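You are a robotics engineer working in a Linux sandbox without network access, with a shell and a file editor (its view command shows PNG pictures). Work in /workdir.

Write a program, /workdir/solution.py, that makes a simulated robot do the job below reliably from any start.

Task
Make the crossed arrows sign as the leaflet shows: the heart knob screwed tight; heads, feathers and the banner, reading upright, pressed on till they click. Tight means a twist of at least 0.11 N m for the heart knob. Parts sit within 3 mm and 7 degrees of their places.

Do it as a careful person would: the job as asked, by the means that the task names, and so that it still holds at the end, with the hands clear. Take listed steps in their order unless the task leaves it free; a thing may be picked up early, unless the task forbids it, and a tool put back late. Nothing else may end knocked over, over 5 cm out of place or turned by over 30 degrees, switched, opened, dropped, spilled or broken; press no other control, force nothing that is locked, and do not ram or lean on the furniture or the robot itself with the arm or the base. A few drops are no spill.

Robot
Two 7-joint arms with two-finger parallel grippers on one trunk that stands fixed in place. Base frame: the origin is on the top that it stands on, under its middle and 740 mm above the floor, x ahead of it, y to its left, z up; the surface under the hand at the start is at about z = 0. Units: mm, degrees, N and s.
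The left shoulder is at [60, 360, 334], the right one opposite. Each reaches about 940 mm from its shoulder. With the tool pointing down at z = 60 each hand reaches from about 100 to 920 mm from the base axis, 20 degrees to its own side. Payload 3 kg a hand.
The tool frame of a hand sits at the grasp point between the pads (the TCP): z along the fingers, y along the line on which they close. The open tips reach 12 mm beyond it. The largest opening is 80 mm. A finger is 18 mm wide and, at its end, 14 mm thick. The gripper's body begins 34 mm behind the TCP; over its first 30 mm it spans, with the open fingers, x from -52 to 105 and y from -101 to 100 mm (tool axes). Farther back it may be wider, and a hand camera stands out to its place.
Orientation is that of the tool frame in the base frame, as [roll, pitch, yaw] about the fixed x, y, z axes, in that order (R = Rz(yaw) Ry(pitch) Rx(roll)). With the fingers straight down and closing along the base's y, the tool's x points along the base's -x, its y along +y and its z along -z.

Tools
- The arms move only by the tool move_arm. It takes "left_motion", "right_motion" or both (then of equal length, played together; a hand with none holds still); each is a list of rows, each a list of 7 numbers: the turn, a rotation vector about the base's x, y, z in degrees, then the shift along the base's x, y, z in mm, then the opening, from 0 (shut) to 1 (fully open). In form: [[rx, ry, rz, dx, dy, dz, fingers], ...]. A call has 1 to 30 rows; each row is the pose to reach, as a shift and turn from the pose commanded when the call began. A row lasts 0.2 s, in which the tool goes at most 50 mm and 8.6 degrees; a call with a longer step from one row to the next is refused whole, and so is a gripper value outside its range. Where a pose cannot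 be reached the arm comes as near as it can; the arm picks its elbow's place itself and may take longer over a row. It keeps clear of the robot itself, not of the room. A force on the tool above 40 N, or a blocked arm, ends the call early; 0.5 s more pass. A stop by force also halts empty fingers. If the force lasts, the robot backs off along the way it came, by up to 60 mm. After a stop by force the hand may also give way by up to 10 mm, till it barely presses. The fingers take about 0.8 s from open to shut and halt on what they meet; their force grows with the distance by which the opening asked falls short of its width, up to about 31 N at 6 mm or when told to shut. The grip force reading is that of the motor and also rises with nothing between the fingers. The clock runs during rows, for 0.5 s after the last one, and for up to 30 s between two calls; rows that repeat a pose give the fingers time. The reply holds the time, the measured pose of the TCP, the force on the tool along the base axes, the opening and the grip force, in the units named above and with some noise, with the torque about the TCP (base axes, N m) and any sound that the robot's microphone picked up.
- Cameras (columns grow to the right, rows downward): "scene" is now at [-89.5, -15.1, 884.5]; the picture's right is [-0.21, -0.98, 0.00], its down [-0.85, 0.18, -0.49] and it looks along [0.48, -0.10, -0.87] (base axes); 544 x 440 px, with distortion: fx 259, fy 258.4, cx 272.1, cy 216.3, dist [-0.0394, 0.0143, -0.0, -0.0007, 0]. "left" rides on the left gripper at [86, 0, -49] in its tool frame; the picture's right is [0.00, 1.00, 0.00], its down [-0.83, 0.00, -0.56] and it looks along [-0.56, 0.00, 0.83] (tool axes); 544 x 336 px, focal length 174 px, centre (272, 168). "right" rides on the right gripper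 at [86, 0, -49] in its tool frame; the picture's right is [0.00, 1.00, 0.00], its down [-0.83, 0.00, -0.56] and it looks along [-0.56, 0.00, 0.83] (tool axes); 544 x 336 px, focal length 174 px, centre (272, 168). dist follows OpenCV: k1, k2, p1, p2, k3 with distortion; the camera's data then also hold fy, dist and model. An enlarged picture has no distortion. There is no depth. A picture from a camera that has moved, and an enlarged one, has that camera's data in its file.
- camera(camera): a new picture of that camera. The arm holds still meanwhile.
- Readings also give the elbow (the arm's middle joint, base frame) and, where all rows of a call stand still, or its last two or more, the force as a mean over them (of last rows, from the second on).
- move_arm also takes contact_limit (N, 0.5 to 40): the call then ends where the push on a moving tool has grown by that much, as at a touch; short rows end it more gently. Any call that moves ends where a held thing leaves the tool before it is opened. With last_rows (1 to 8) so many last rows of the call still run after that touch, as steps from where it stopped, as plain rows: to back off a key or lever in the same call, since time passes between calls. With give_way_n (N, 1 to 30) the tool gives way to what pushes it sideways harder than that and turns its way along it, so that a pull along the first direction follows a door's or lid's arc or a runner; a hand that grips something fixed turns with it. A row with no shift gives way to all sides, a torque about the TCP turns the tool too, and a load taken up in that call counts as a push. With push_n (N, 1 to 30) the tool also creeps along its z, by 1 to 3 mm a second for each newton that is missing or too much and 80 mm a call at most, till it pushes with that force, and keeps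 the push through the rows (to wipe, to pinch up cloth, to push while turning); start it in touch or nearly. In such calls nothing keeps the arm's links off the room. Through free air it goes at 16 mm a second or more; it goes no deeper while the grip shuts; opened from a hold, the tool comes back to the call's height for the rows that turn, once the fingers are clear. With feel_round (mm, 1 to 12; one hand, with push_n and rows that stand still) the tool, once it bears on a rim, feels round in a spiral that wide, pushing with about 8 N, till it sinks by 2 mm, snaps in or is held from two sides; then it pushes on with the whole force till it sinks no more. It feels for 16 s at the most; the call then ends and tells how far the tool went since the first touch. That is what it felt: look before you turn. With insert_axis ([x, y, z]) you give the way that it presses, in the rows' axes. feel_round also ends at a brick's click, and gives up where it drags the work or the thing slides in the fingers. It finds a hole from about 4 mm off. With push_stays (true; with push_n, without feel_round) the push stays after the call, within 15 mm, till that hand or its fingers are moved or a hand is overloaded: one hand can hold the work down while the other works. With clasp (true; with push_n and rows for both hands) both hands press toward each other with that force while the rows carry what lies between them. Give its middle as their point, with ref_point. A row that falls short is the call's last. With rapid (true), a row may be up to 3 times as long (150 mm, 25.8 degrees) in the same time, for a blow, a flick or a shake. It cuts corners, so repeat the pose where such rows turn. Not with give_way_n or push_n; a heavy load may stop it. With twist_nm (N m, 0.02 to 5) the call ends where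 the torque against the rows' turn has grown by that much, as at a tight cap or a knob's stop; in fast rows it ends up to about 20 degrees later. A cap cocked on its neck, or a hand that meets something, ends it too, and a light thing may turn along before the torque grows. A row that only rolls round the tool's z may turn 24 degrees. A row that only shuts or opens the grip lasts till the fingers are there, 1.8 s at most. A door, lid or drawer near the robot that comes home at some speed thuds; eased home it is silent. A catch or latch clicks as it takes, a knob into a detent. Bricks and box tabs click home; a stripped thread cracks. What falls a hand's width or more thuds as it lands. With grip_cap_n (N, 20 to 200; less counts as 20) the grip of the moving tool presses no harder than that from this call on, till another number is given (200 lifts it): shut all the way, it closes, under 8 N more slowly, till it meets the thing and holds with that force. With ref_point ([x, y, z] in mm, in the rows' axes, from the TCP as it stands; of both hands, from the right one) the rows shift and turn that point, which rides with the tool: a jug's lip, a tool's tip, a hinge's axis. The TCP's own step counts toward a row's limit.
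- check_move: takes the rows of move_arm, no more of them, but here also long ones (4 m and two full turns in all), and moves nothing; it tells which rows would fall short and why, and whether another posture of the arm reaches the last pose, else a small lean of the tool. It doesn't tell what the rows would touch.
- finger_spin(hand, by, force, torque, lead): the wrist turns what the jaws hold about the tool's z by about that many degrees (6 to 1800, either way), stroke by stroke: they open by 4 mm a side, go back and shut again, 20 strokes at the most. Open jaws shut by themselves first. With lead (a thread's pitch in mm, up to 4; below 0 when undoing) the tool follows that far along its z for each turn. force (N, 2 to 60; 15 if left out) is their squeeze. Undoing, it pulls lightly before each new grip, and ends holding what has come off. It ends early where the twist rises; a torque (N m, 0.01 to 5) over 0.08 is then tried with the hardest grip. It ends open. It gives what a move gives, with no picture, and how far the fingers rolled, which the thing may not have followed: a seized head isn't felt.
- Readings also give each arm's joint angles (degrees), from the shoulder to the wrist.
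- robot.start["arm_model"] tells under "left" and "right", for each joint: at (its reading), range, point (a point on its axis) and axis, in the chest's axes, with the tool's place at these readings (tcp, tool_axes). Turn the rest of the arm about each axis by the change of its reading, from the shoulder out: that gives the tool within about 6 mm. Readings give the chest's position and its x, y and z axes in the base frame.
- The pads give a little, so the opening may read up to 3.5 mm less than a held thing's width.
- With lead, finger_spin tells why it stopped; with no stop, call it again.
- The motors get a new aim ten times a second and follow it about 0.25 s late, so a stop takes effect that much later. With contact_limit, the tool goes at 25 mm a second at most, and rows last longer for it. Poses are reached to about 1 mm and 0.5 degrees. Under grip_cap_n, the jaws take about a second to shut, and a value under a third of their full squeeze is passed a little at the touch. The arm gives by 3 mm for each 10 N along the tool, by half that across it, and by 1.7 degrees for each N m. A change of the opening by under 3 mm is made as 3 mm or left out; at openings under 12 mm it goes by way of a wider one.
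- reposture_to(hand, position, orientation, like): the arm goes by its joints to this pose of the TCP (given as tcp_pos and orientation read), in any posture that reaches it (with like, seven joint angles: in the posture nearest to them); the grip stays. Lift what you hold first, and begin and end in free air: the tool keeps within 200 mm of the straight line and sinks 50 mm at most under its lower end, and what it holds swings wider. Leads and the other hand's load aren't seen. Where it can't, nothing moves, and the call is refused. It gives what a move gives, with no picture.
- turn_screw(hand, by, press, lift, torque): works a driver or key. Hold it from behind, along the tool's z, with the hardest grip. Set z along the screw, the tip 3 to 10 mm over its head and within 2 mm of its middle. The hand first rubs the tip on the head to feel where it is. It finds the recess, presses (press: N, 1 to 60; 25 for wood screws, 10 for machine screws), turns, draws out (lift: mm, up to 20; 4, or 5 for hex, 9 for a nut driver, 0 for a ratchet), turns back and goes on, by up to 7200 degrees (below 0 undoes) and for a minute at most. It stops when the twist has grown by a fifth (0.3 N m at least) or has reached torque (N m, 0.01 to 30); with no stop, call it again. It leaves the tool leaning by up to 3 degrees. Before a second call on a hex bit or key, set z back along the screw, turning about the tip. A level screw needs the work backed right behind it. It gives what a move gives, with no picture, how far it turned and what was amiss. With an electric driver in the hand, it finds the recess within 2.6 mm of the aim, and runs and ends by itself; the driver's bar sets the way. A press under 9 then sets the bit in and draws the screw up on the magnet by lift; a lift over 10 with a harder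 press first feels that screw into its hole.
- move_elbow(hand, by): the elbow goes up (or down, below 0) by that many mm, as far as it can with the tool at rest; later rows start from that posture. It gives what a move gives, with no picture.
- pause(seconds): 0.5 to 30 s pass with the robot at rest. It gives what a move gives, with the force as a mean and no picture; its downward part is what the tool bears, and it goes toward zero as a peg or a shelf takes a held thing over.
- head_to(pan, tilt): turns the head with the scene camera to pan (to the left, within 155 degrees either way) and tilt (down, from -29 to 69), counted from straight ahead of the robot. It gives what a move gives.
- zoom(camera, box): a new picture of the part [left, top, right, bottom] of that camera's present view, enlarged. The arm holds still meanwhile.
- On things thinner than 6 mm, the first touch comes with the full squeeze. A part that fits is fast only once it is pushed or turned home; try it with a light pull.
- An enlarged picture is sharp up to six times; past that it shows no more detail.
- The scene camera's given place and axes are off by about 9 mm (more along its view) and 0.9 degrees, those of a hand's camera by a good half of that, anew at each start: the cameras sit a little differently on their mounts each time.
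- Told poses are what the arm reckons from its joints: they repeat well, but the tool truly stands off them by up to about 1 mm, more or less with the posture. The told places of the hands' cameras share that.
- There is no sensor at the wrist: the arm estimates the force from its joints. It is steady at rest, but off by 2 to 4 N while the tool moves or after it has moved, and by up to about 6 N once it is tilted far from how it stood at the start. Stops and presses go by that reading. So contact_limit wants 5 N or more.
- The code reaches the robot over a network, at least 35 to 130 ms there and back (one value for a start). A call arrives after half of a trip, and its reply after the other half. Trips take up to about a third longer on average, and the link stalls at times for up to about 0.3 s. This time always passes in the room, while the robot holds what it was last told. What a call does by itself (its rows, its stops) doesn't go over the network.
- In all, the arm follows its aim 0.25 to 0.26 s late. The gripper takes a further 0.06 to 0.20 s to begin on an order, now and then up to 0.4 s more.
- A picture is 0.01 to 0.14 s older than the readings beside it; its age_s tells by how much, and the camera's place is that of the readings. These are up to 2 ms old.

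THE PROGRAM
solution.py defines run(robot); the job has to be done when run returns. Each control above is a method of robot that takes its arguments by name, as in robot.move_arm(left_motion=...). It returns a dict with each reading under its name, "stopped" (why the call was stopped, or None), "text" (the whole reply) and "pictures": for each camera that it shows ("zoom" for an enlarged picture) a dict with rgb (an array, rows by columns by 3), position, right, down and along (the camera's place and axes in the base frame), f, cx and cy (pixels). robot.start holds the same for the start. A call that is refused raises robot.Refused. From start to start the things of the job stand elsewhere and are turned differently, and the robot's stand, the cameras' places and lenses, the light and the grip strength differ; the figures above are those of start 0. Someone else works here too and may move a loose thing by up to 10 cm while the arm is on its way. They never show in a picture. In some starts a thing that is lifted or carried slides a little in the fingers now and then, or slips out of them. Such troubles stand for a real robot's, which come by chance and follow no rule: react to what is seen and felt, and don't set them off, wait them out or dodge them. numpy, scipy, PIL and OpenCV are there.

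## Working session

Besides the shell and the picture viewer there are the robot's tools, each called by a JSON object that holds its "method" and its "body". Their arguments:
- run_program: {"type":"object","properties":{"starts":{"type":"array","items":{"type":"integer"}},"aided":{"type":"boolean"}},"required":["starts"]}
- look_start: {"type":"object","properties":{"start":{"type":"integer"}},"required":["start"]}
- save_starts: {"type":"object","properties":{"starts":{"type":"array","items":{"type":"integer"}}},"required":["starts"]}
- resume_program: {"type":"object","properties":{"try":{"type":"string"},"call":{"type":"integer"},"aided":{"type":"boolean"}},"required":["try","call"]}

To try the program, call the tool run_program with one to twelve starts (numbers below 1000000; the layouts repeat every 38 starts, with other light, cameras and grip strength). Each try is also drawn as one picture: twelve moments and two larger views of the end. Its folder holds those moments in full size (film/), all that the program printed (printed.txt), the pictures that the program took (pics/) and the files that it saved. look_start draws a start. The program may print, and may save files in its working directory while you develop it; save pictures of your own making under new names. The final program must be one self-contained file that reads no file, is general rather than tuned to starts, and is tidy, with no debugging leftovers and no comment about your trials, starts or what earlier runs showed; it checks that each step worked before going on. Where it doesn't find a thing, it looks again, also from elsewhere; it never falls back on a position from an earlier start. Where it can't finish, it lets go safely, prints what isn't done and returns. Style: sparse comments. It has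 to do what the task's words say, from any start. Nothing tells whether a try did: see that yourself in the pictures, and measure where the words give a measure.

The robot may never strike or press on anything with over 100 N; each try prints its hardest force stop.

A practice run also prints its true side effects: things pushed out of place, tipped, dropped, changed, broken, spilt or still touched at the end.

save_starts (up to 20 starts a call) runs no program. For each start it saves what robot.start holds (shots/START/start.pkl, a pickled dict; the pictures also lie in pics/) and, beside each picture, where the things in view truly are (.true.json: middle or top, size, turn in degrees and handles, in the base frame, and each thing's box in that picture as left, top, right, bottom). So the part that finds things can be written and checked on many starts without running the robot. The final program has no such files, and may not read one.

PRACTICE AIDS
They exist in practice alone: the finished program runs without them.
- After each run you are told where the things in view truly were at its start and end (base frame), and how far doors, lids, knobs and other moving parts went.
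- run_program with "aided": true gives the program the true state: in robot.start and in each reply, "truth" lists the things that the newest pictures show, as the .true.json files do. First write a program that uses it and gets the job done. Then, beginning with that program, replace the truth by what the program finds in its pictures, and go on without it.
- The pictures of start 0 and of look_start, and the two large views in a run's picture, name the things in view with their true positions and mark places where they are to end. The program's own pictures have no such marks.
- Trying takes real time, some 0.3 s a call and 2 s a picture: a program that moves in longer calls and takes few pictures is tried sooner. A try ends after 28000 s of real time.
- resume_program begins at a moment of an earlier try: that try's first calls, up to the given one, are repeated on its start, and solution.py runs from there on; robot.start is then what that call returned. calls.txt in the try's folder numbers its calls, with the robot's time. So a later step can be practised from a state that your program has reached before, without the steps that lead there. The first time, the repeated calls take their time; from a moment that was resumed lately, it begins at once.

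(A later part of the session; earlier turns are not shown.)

{"method": "run_program", "body": {"starts": [1118,1160,1142,1163,1166,1106,1153,1104], "aided": true}}

```text
start 1118: the program crashed; ended at 843 s after 565 calls; force stops 0; side effects: none; picture: runs/056_start1118/film.png
truly, at the start (base frame, mm): round sign middle [349.0, -422.0, 21.0], turned 11.0 degrees; white arrow shaft middle [252.0, -239.0, 12.0], turned -5.0 degrees; brown arrow shaft middle [515.0, -739.0, 12.0], turned -115.0 degrees; white arrow head middle [403.0, -649.0, 5.0], turned -148.0 degrees; white arrow feather middle [390.0, -58.0, 5.0], turned -1.0 degrees; brown arrow head middle [313.0, -142.0, 5.0], turned 115.0 degrees; brown arrow feather middle [195.0, -671.0, 5.0], turned -74.0 degrees; heart knob middle [304.0, -735.0, 13.0], turned 113.0 degrees; word banner middle [113.0, -774.0, 5.0], turned -133.0 degrees; leaflet middle [627.0, -369.0, 133.0], turned -88.0 degrees; red short wedge block middle [422.0, 33.0, 9.0], turned -3.0 degrees; pink long wedge block middle [428.0, 106.0, 9.0], turned 4.0 degrees; white square block middle [428.0, 177.0, 9.0], turned -176.0 degrees; pink slim slant block middle [283.0, 31.0, 9.0], turned 4.0 degrees; red square block middle [283.0, 104.0, 9.0], turned -178.0 degrees
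truly, at the end (base frame, mm): round sign middle [290.0, -366.0, 21.0], turned 4.0 degrees; white arrow shaft middle [290.0, -367.0, 30.0], turned 48.0 degrees; brown arrow shaft middle [290.0, -367.0, 29.0], turned 140.0 degrees; white arrow head middle [403.0, -649.0, 5.0], turned -148.0 degrees; white arrow feather middle [390.0, -58.0, 5.0], turned -1.0 degrees; brown arrow head middle [313.0, -142.0, 5.0], turned 115.0 degrees; brown arrow feather middle [195.0, -671.0, 5.0], turned -74.0 degrees; heart knob middle [290.0, -368.0, 45.0], turned 5.0 degrees; word banner middle [113.0, -774.0, 5.0], turned -133.0 degrees; quilt frame middle [358.0, 355.0, 18.0], turned -90.0 degrees; pink long wedge block middle [428.0, 531.0, 9.0], turned 177.0 degrees; leaflet middle [632.0, 355.0, 133.0], turned -90.0 degrees; pink slim slant block middle [428.0, 606.0, 9.0], turned 177.0 degrees; red short wedge block middle [276.0, 604.0, 9.0], turned -178.0 degrees
truly, parts that move: light switch rocker turns from -7 (shut) to 7 (open) degrees: 7 at the start, 7 to 7 on the way, 7 at the end
ok True own pulls 0 setbacks 2 calls 565
Traceback (most recent call last):
  File "solution.py", line 2368, in run
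    raise SystemError('end of the partial test')
SystemError: end of the partial test

start 1160: the program crashed; ended at 907 s after 592 calls; force stops 0; side effects: none; picture: runs/056_start1160/film.png
truly, at the start (base frame, mm): round sign middle [374.0, -434.0, 21.0], turned -87.0 degrees; white arrow shaft middle [179.0, -392.0, 12.0], turned 85.0 degrees; brown arrow shaft middle [317.0, -586.0, 12.0], turned -180.0 degrees; white arrow head middle [180.0, -667.0, 5.0], turned 123.0 degrees; white arrow feather middle [426.0, -149.0, 5.0], turned 33.0 degrees; brown arrow head middle [135.0, -247.0, 5.0], turned -167.0 degrees; brown arrow feather middle [305.0, -694.0, 5.0], turned -135.0 degrees; heart knob middle [480.0, -624.0, 13.0], turned -143.0 degrees; word banner middle [135.0, -762.0, 5.0], turned -77.0 degrees; red short wedge block middle [422.0, 33.0, 9.0], turned -3.0 degrees; leaflet middle [627.0, -393.0, 133.0], turned -90.0 degrees; pink long wedge block middle [428.0, 106.0, 9.0], turned 4.0 degrees; white square block middle [428.0, 177.0, 9.0], turned -176.0 degrees; pink slim slant block middle [283.0, 31.0, 9.0], turned 4.0 degrees
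truly, at the end (base frame, mm): round sign middle [300.0, -384.0, 21.0], turned -95.0 degrees; white arrow shaft middle [300.0, -384.0, 30.0], turned -50.0 degrees; brown arrow shaft middle [300.0, -384.0, 29.0], turned 41.0 degrees; white arrow head middle [180.0, -667.0, 5.0], turned 123.0 degrees; white arrow feather middle [426.0, -149.0, 5.0], turned 33.0 degrees; brown arrow head middle [135.0, -247.0, 5.0], turned -167.0 degrees; brown arrow feather middle [305.0, -694.0, 5.0], turned -135.0 degrees; heart knob middle [298.0, -384.0, 45.0], turned -92.0 degrees; word banner middle [135.0, -762.0, 5.0], turned -77.0 degrees; quilt frame middle [358.0, 355.0, 18.0], turned -90.0 degrees; pink long wedge block middle [428.0, 531.0, 9.0], turned 177.0 degrees; leaflet middle [632.0, 355.0, 133.0], turned -90.0 degrees; pink slim slant block middle [428.0, 606.0, 9.0], turned 177.0 degrees; red short wedge block middle [276.0, 604.0, 9.0], turned -178.0 degrees
truly, parts that move: light switch rocker turns from -7 (shut) to 7 (open) degrees: 7 at the start, 7 to 7 on the way, 7 at the end
ok True own pulls 0 setbacks 1 calls 592
Traceback (most recent call last):
  File "solution.py", line 2368, in run
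    raise SystemError('end of the partial test')
SystemError: end of the partial test

start 1142: the program crashed; ended at 609 s after 466 calls; force stops 2, the hardest at 49 N; side effects: none; picture: runs/056_start1142/film.png
truly, at the start (base frame, mm): round sign middle [342.0, -309.0, 21.0], turned -92.0 degrees; white arrow shaft middle [399.0, -66.0, 12.0], turned 92.0 degrees; brown arrow shaft middle [454.0, -575.0, 12.0], turned -62.0 degrees; white arrow head middle [266.0, -504.0, 5.0], turned -66.0 degrees; white arrow feather middle [328.0, 24.0, 5.0], turned 30.0 degrees; brown arrow head middle [107.0, -207.0, 5.0], turned -142.0 degrees; brown arrow feather middle [313.0, -719.0, 5.0], turned -170.0 degrees; word banner middle [232.0, -618.0, 5.0], turned 138.0 degrees; leaflet middle [628.0, -318.0, 133.0], turned -90.0 degrees; red short wedge block middle [421.0, 133.0, 9.0], turned -3.0 degrees; pink long wedge block middle [428.0, 206.0, 9.0], turned 4.0 degrees
truly, at the end (base frame, mm): round sign middle [287.0, -366.0, 21.0], turned -100.0 degrees; white arrow shaft middle [287.0, -366.0, 30.0], turned -54.0 degrees; brown arrow shaft middle [287.0, -365.0, 29.0], turned 36.0 degrees; white arrow head middle [259.0, -520.0, 5.0], turned -67.0 degrees; white arrow feather middle [328.0, 24.0, 5.0], turned 30.0 degrees; brown arrow head middle [107.0, -207.0, 5.0], turned -142.0 degrees; brown arrow feather middle [313.0, -719.0, 5.0], turned -170.0 degrees; heart knob middle [286.0, -366.0, 45.0], turned -97.0 degrees; word banner middle [232.0, -618.0, 5.0], turned 138.0 degrees; quilt frame middle [358.0, 455.0, 18.0], turned -90.0 degrees; leaflet middle [632.0, 455.0, 133.0], turned -90.0 degrees; white square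 block middle [428.0, 277.0, 9.0], turned -176.0 degrees; pink long wedge block middle [428.0, 631.0, 9.0], turned 177.0 degrees; teal wide slant block middle [283.0, 277.0, 9.0], turned -176.0 degrees
truly, parts that move: light switch rocker turns from -7 (shut) to 7 (open) degrees: 7 at the start, 7 to 7 on the way, 7 at the end
ok True own pulls 0 setbacks 1 calls 466
Traceback (most recent call last):
  File "solution.py", line 2368, in run
    raise SystemError('end of the partial test')
SystemError: end of the partial test

start 1163: the program crashed; ended at 589 s after 432 calls; force stops 0; side effects: none; picture: runs/056_start1163/film.png
truly, at the start (base frame, mm): round sign middle [390.0, -304.0, 21.0], turned -86.0 degrees; white arrow shaft middle [167.0, 12.0, 12.0], turned -13.0 degrees; brown arrow shaft middle [366.0, -469.0, 12.0], turned 1.0 degrees; white arrow head middle [540.0, -670.0, 5.0], turned -23.0 degrees; white arrow feather middle [351.0, -129.0, 5.0], turned 1.0 degrees; brown arrow head middle [177.0, -192.0, 5.0], turned 74.0 degrees; brown arrow feather middle [424.0, -537.0, 5.0], turned 3.0 degrees; heart knob middle [325.0, -659.0, 13.0], turned -132.0 degrees; red short wedge block middle [421.0, 133.0, 9.0], turned -3.0 degrees; leaflet middle [632.0, -315.0, 133.0], turned -90.0 degrees; pink long wedge block middle [428.0, 206.0, 9.0], turned 4.0 degrees; white square block middle [428.0, 277.0, 9.0], turned -176.0 degrees; pink slim slant block middle [283.0, 131.0, 9.0], turned 4.0 degrees
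truly, at the end (base frame, mm): round sign middle [279.0, -336.0, 21.0], turned -94.0 degrees; white arrow shaft middle [280.0, -336.0, 30.0], turned -49.0 degrees; brown arrow shaft middle [280.0, -336.0, 29.0], turned 40.0 degrees; white arrow head middle [540.0, -670.0, 5.0], turned -23.0 degrees; white arrow feather middle [351.0, -129.0, 5.0], turned 1.0 degrees; brown arrow head middle [177.0, -192.0, 5.0], turned 74.0 degrees; brown arrow feather middle [424.0, -537.0, 5.0], turned 3.0 degrees; heart knob middle [278.0, -336.0, 45.0], turned -91.0 degrees; word banner middle [174.0, -563.0, 5.0], turned -27.0 degrees; quilt frame middle [358.0, 455.0, 18.0], turned -90.0 degrees; leaflet middle [632.0, 455.0, 133.0], turned -90.0 degrees; white square block middle [428.0, 277.0, 9.0], turned -176.0 degrees; pink long wedge block middle [428.0, 631.0, 9.0], turned 177.0 degrees; teal wide slant block middle [283.0, 277.0, 9.0], turned -176.0 degrees
truly, parts that move: light switch rocker turns from -7 (shut) to 7 (open) degrees: 7 at the start, 7 to 7 on the way, 7 at the end
ok True own pulls 0 setbacks 0 calls 432
Traceback (most recent call last):
  File "solution.py", line 2368, in run
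    raise SystemError('end of the partial test')
SystemError: end of the partial test

start 1166: the program crashed; ended at 647 s after 477 calls; force stops 0; side effects: none; picture: runs/056_start1166/film.png
truly, at the start (base frame, mm): round sign middle [240.0, -80.0, 21.0], turned -4.0 degrees; white arrow shaft middle [420.0, 139.0, 12.0], turned -19.0 degrees; brown arrow shaft middle [279.0, -322.0, 12.0], turned 40.0 degrees; white arrow head middle [441.0, -461.0, 5.0], turned -99.0 degrees; white arrow feather middle [445.0, 294.0, 5.0], turned 154.0 degrees; brown arrow head middle [440.0, 26.0, 5.0], turned -152.0 degrees; brown arrow feather middle [440.0, -328.0, 5.0], turned 5.0 degrees; word banner middle [458.0, -171.0, 5.0], turned -146.0 degrees; leaflet middle [631.0, -67.0, 133.0], turned -91.0 degrees; light switch rocker middle [734.0, -500.0, 453.0], turned to 7.0 degrees (shut -7.0, open 7.0); red short wedge block middle [421.0, 383.0, 9.0], turned -3.0 degrees
truly, at the end (base frame, mm): round sign middle [183.0, -141.0, 21.0], turned -13.0 degrees; white arrow shaft middle [183.0, -141.0, 30.0], turned 31.0 degrees; brown arrow shaft middle [183.0, -140.0, 29.0], turned 121.0 degrees; white arrow head middle [441.0, -461.0, 5.0], turned -99.0 degrees; white arrow feather middle [445.0, 294.0, 5.0], turned 154.0 degrees; brown arrow head middle [440.0, 26.0, 5.0], turned -152.0 degrees; brown arrow feather middle [440.0, -328.0, 5.0], turned 5.0 degrees; heart knob middle [183.0, -142.0, 45.0], turned -12.0 degrees; word banner middle [458.0, -171.0, 5.0], turned -146.0 degrees; pink long wedge block middle [428.0, 456.0, 9.0], turned 4.0 degrees; red short wedge block middle [421.0, 383.0, 9.0], turned -3.0 degrees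; white square block middle [428.0, 527.0, 9.0], turned -176.0 degrees; red square block middle [283.0, 454.0, 9.0], turned -178.0 degrees; pink slim slant block middle [283.0, 381.0, 9.0], turned 4.0 degrees; teal wide slant block middle [283.0, 527.0, 9.0], turned -176.0 degrees
truly, parts that move: light switch rocker turns from -7 (shut) to 7 (open) degrees: 7 at the start, 7 to 7 on the way, 7 at the end
ok True own pulls 1 setbacks 1 calls 477
Traceback (most recent call last):
  File "solution.py", line 2368, in run
    raise SystemError('end of the partial test')
SystemError: end of the partial test

start 1106: the program crashed; ended at 548 s after 445 calls; force stops 0; side effects: none; picture: runs/056_start1106/film.png
truly, at the start (base frame, mm): round sign middle [325.0, -47.0, 21.0], turned -88.0 degrees; white arrow shaft middle [443.0, 200.0, 12.0], turned -82.0 degrees; brown arrow shaft middle [305.0, -251.0, 12.0], turned -11.0 degrees; white arrow head middle [376.0, -393.0, 5.0], turned -11.0 degrees; white arrow feather middle [274.0, 244.0, 5.0], turned -147.0 degrees; brown arrow head middle [135.0, 64.0, 5.0], turned 24.0 degrees; brown arrow feather middle [251.0, -455.0, 5.0], turned 175.0 degrees; heart knob middle [185.0, -368.0, 13.0], turned -63.0 degrees; word banner middle [492.0, -398.0, 5.0], turned -21.0 degrees; leaflet middle [582.0, -65.0, 133.0], turned -90.0 degrees; light switch rocker middle [684.0, -500.0, 453.0], turned to 7.0 degrees (shut -7.0, open 7.0)
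truly, at the end (base frame, mm): round sign middle [194.0, -101.0, 21.0], turned -93.0 degrees; white arrow shaft middle [193.0, -101.0, 29.0], turned -48.0 degrees; brown arrow shaft middle [193.0, -101.0, 29.0], turned 42.0 degrees; white arrow head middle [376.0, -393.0, 5.0], turned -11.0 degrees; white arrow feather middle [274.0, 244.0, 5.0], turned -147.0 degrees; brown arrow head middle [135.0, 64.0, 5.0], turned 24.0 degrees; brown arrow feather middle [251.0, -455.0, 5.0], turned 175.0 degrees; heart knob middle [192.0, -101.0, 45.0], turned -92.0 degrees; word banner middle [492.0, -398.0, 5.0], turned -21.0 degrees; pink long wedge block middle [378.0, 456.0, 9.0], turned 4.0 degrees; red short wedge block middle [371.0, 383.0, 9.0], turned -3.0 degrees; white square block middle [378.0, 527.0, 9.0], turned -176.0 degrees; red square block middle [233.0, 454.0, 9.0], turned -178.0 degrees; pink slim slant block middle [233.0, 381.0, 9.0], turned 4.0 degrees; teal wide slant block middle [233.0, 527.0, 9.0], turned -176.0 degrees
truly, parts that move: light switch rocker turns from -7 (shut) to 7 (open) degrees: 7 at the start, 7 to 7 on the way, 7 at the end
ok True own pulls 0 setbacks 0 calls 445
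Traceback (most recent call last):
  File "solution.py", line 2368, in run
    raise SystemError('end of the partial test')
SystemError: end of the partial test

start 1153: the program crashed; ended at 516 s after 432 calls; force stops 0; side effects: none; picture: runs/056_start1153/film.png
truly, at the start (base frame, mm): round sign middle [360.0, 11.0, 21.0], turned 3.0 degrees; white arrow shaft middle [411.0, 220.0, 12.0], turned 11.0 degrees; brown arrow shaft middle [361.0, -223.0, 12.0], turned 151.0 degrees; white arrow head middle [177.0, 34.0, 5.0], turned 169.0 degrees; white arrow feather middle [111.0, 158.0, 5.0], turned -116.0 degrees; brown arrow head middle [179.0, 286.0, 5.0], turned -70.0 degrees; brown arrow feather middle [344.0, -356.0, 5.0], turned 145.0 degrees; heart knob middle [150.0, -103.0, 13.0], turned -51.0 degrees; word banner middle [467.0, -351.0, 5.0], turned -62.0 degrees; leaflet middle [632.0, -15.0, 133.0], turned -90.0 degrees; light switch rocker middle [734.0, -450.0, 453.0], turned to 7.0 degrees (shut -7.0, open 7.0)
truly, at the end (base frame, mm): round sign middle [363.0, -153.0, 21.0], turned -7.0 degrees; white arrow shaft middle [363.0, -153.0, 30.0], turned 37.0 degrees; brown arrow shaft middle [363.0, -153.0, 29.0], turned 128.0 degrees; white arrow head middle [177.0, 34.0, 5.0], turned 169.0 degrees; white arrow feather middle [111.0, 158.0, 5.0], turned -116.0 degrees; brown arrow head middle [179.0, 286.0, 5.0], turned -70.0 degrees; brown arrow feather middle [344.0, -356.0, 5.0], turned 145.0 degrees; heart knob middle [363.0, -154.0, 45.0], turned -4.0 degrees; word banner middle [467.0, -351.0, 5.0], turned -62.0 degrees; red short wedge block middle [421.0, 433.0, 9.0], turned -3.0 degrees; pink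 long wedge block middle [428.0, 506.0, 9.0], turned 4.0 degrees; pink slim slant block middle [283.0, 431.0, 9.0], turned 4.0 degrees; red square block middle [283.0, 504.0, 9.0], turned -178.0 degrees; white square block middle [428.0, 577.0, 9.0], turned -176.0 degrees; teal wide slant block middle [283.0, 577.0, 9.0], turned -176.0 degrees
truly, parts that move: light switch rocker turns from -7 (shut) to 7 (open) degrees: 7 at the start, 7 to 7 on the way, 7 at the end
ok True own pulls 0 setbacks 0 calls 432
Traceback (most recent call last):
  File "solution.py", line 2368, in run
    raise SystemError('end of the partial test')
SystemError: end of the partial test

start 1104: the program crashed; ended at 610 s after 457 calls; force stops 0; side effects: none; picture: runs/056_start1104/film.png
truly, at the start (base frame, mm): round sign middle [342.0, -309.0, 21.0], turned -92.0 degrees; white arrow shaft middle [399.0, -66.0, 12.0], turned 92.0 degrees; brown arrow shaft middle [454.0, -575.0, 12.0], turned -62.0 degrees; white arrow head middle [266.0, -504.0, 5.0], turned -66.0 degrees; white arrow feather middle [328.0, 24.0, 5.0], turned 30.0 degrees; brown arrow head middle [107.0, -207.0, 5.0], turned -142.0 degrees; brown arrow feather middle [313.0, -719.0, 5.0], turned -170.0 degrees; heart knob middle [163.0, -485.0, 13.0], turned -158.0 degrees; word banner middle [232.0, -618.0, 5.0], turned 138.0 degrees; leaflet middle [628.0, -318.0, 133.0], turned -90.0 degrees; red short wedge block middle [421.0, 133.0, 9.0], turned -3.0 degrees; pink long wedge block middle [428.0, 206.0, 9.0], turned 4.0 degrees
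truly, at the end (base frame, mm): round sign middle [287.0, -362.0, 21.0], turned -99.0 degrees; white arrow shaft middle [287.0, -362.0, 30.0], turned -54.0 degrees; brown arrow shaft middle [287.0, -361.0, 29.0], turned 36.0 degrees; white arrow head middle [260.0, -518.0, 5.0], turned -67.0 degrees; white arrow feather middle [328.0, 24.0, 5.0], turned 30.0 degrees; brown arrow head middle [107.0, -207.0, 5.0], turned -142.0 degrees; brown arrow feather middle [313.0, -719.0, 5.0], turned -170.0 degrees; heart knob middle [285.0, -361.0, 45.0], turned -96.0 degrees; word banner middle [232.0, -618.0, 5.0], turned 138.0 degrees; quilt frame middle [358.0, 455.0, 18.0], turned -90.0 degrees; leaflet middle [632.0, 455.0, 133.0], turned -90.0 degrees; white square block middle [428.0, 277.0, 9.0], turned -176.0 degrees; pink long wedge block middle [428.0, 631.0, 9.0], turned 177.0 degrees; teal wide slant block middle [283.0, 277.0, 9.0], turned -176.0 degrees
truly, parts that move: light switch rocker turns from -7 (shut) to 7 (open) degrees: 7 at the start, 7 to 7 on the way, 7 at the end
ok True own pulls 0 setbacks 0 calls 457
Traceback (most recent call last):
  File "solution.py", line 2368, in run
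    raise SystemError('end of the partial test')
SystemError: end of the partial test
```

```bash
cd /workdir; dev/final.sh; for r in runs/056_*; do echo "## $r"; grep -E "FORCED|pulled|NOW|Setback|^ +at |twist|on stud" $r/trace.txt | cut -c1-170; done
```

```text
undefined set()
unused set()
unread attrs set()
2267 lines; 0 over 120; 0 over 130; False 8 prints
## runs/056_start1104
FORCED pull from [ 341.9 -310.3    0.     0.     0.   -91.5]
   pulled white shaft 21 [-56.6 -56.6   0.    0.    0.    0. ] [ 284.6 -366.9    0.     0.     0.   -91.6] [ 3.6 -0.5 -0.7]
FORCED pull from [ 285.3 -365.8    0.     0.     0.   -91.8]
NOW [ 285.8 -364.9    0.     0.     0.   -92.4] awkward 2.2
    twist [46. 46. 55.] [-0.1 -0.5 19.3] 42.9
    on stud [ 0.3  0.2 30.8  0.1  0.   3.2] 0.99
## runs/056_start1106
FORCED pull from [324.2 -46.4   0.    0.    0.  -87.7]
   pulled white shaft 0 [-56.6 -56.6   0.    0.    0.    0. ] [ 267.4 -103.3    0.     0.     0.   -87.5] [ 2.3  2.4 -0.3]
FORCED pull from [ 268.9 -102.1    0.     0.     0.   -86.7]
   pulled white shaft 14 [-80.   0.   0.   0.   0.   0.] [ 189. -102.    0.    0.    0.  -87.] [2.8 0.6 0.6]
NOW [ 189. -102.    0.    0.    0.  -87.] awkward 0.0
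    twist [57. 49. 59.] [-1.3  4.7 15.6] 42.1
    on stud [-0.4  0.3 30.9 -0.   0.1  0.5] 0.99
## runs/056_start1118
FORCED pull from [ 348.6 -422.2    0.     0.     0.    11.5]
   pulled white shaft 21 [-56.6  56.6   0.    0.    0.    0. ] [ 291.5 -367.1    0.     0.     0.    11.6] [ 2.2 -1.2  0.1]
FORCED pull from [ 291.1 -367.3    0.     0.     0.    12. ]
NOW [ 291.9 -366.     0.     0.     0.    11.6] awkward 1.7
Setback: the heart knob does not lie as was thought.
      at 213 ['advance:2194', 'take:1737']
Setback: the right hand did not arrive (stopped in row 6 (right hand): the held thing left the tool; the commanded pose is now the measured one).
      at 235 ['advance:2197', 'lift:1760', 'go:900']
    twist [49. 59. 49.] [ 0.   1.1 21.6] 42.3
    on stud [-0.2  0.8 31.2 -0.   0.   1.2] 0.98
## runs/056_start1142
FORCED pull from [ 341.  -310.3    0.     0.     0.   -92. ]
   pulled white shaft 21 [-56.6 -56.6   0.    0.    0.    0. ] [ 284.7 -366.4    0.     0.     0.   -92. ] [ 3.   0.9 -1.2]
Setback: the left arm cannot move that way.
      at 105 ['pull_sign:1724', 'let_go:1810', 'rise:916', 'go:896', 'glide:870', 'inch:874', 'follow:892']
FORCED pull from [ 284.1 -366.8    0.     0.     0.   -92.5]
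NOW [ 285.7 -366.3    0.     0.     0.   -92.3] awkward 2.2
    twist [17. 31. 14. 24. -2. 11.] [-0.8  0.1 19.5] 42.5
    twist [18. 16. 18.] [-0.2  1.   6.8] 42.5
    twist [53. 56. 60.] [-0.5 -2.3 15.3] 42.5
    on stud [ 0.1 -0.5 30.8  0.1 -0.   1.9] 1.0
## runs/056_start1153
FORCED pull from [359.6  10.1   0.    0.    0.    2.4]
   pulled brown shaft 0 [ -0. -80.   0.   0.   0.   0.] [359.6 -69.5   0.    0.    0.    2.5] [-0.4  1.6 -0.5]
FORCED pull from [359.5 -69.4   0.    0.    0.    1.4]
   pulled white shaft 7 [ -0. -80.   0.   0.   0.   0.] [ 359.6 -149.4    0.     0.     0.     1.4] [-0.9  1.9  0. ]
NOW [ 359.6 -149.4    0.     0.     0.     1.4] awkward 0.0
    twist [39. 20. 47.] [-2.6 -0.4  8.6] 42.5
    on stud [ 0.3  0.1 31.   0.1 -0.2  3.3] 1.0
## runs/056_start1160
Setback: the sign is no longer there.
      at 91 ['advance:2200', 'attach:1895', 'line_up:1852']
FORCED pull from [ 355.1 -372.7    0.     0.     0.   -86.7]
   pulled white shaft 14 [-56.6 -56.6   0.    0.    0.    0. ] [ 298.9 -429.2    0.     0.     0.   -86.4] [2.7 3.2 0.9]
FORCED pull from [ 299.4 -429.     0.     0.     0.   -87. ]
   pulled white shaft 21 [ 0. 45.  0.  0.  0.  0.] [ 299.1 -384.8    0.     0.     0.   -87. ] [-0.4  0.2  4.6]
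NOW [ 299.1 -384.8    0.     0.     0.   -87. ] awkward 1.4
    twist [31. 34. 58.] [ 2.   1.4 16.8] 42.5
    on stud [-0.4  0.2 31.   0.2 -0.1  2.3] 0.94
## runs/056_start1163
FORCED pull from [ 389.4 -304.4    0.     0.     0.   -86.1]
   pulled white shaft 21 [-31.8 -31.8   0.    0.    0.    0. ] [ 357.5 -335.3    0.     0.     0.   -86.2] [2.1 1.5 2.3]
FORCED pull from [ 358.4 -334.6    0.     0.     0.   -86.5]
   pulled white shaft 14 [-80.   0.   0.   0.   0.   0.] [ 278.8 -335.2    0.     0.     0.   -86.6] [ 0.9 -0.1  1.5]
NOW [ 278.8 -335.2    0.     0.     0.   -86.6] awkward 3.1
    twist [39. 43. 22.] [-0.4 -2.1 16.6] 42.9
    on stud [ 0.2  0.3 31.   0.1 -0.   2.9] 1.0
## runs/056_start1166
FORCED pull from [240.3 -81.1   0.    0.    0.   -4. ]
   pulled brown shaft 21 [-56.6 -56.6   0.    0.    0.    0. ] [ 183.8 -137.6    0.     0.     0.    -3.9] [ 3.8  3.2 -0.2]
FORCED pull from [ 184.6 -136.9    0.     0.     0.    -4.1]
   pulled white shaft 21 [-31.8 -31.8   0.    0.    0.    0. ] [ 153.2 -169.     0.     0.     0.    -4. ] [3.6 2.4 1.8]
NOW [ 153.2 -169.     0.     0.     0.    -4. ] awkward 4.5
   pulled white shaft 49 [31.8 31.8  0.   0.   0.   0. ] [ 186.1 -138.8    0.     0.     0.    -4.8] [ 0.9 -2.7 -0.4]
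Setback: the knob is not where it was left.
      at 438 ['advance:2200', 'attach:1905', 'screw:2058', 'regrip:2142']
    on stud [ 0.1  0.1 31.2  0.   0.  44.3] 0.98
    twist [2. 1. 3.] [ 0.   4.5 12.7] 42.4
    twist [21. 41. 40.] [-1.   0.5  8.5] 42.8
    on stud [ 0.4  0.1 31.2  0.   0.   1.1] 0.97
```

```bash
cd /workdir; cp dev/clean_055.py solution.py; cmp solution.py runs/055_start1169/solution.py && echo "identical to the file of run 055"; python3 -m py_compile solution.py && echo compiles; grep -c "DEBUG\|open(" solution.py; grep -c "left the tool" runs/055_*/printed.txt
```

```text
identical to the file of run 055
compiles
0
runs/055_start1106/printed.txt:0
runs/055_start1118/printed.txt:1
runs/055_start1140/printed.txt:0
runs/055_start1142/printed.txt:1
runs/055_start1146/printed.txt:0
runs/055_start1150/printed.txt:0
runs/055_start1153/printed.txt:1
runs/055_start1157/printed.txt:1
runs/055_start1160/printed.txt:3
runs/055_start1163/printed.txt:0
runs/055_start1166/printed.txt:3
runs/055_start1169/printed.txt:1
```

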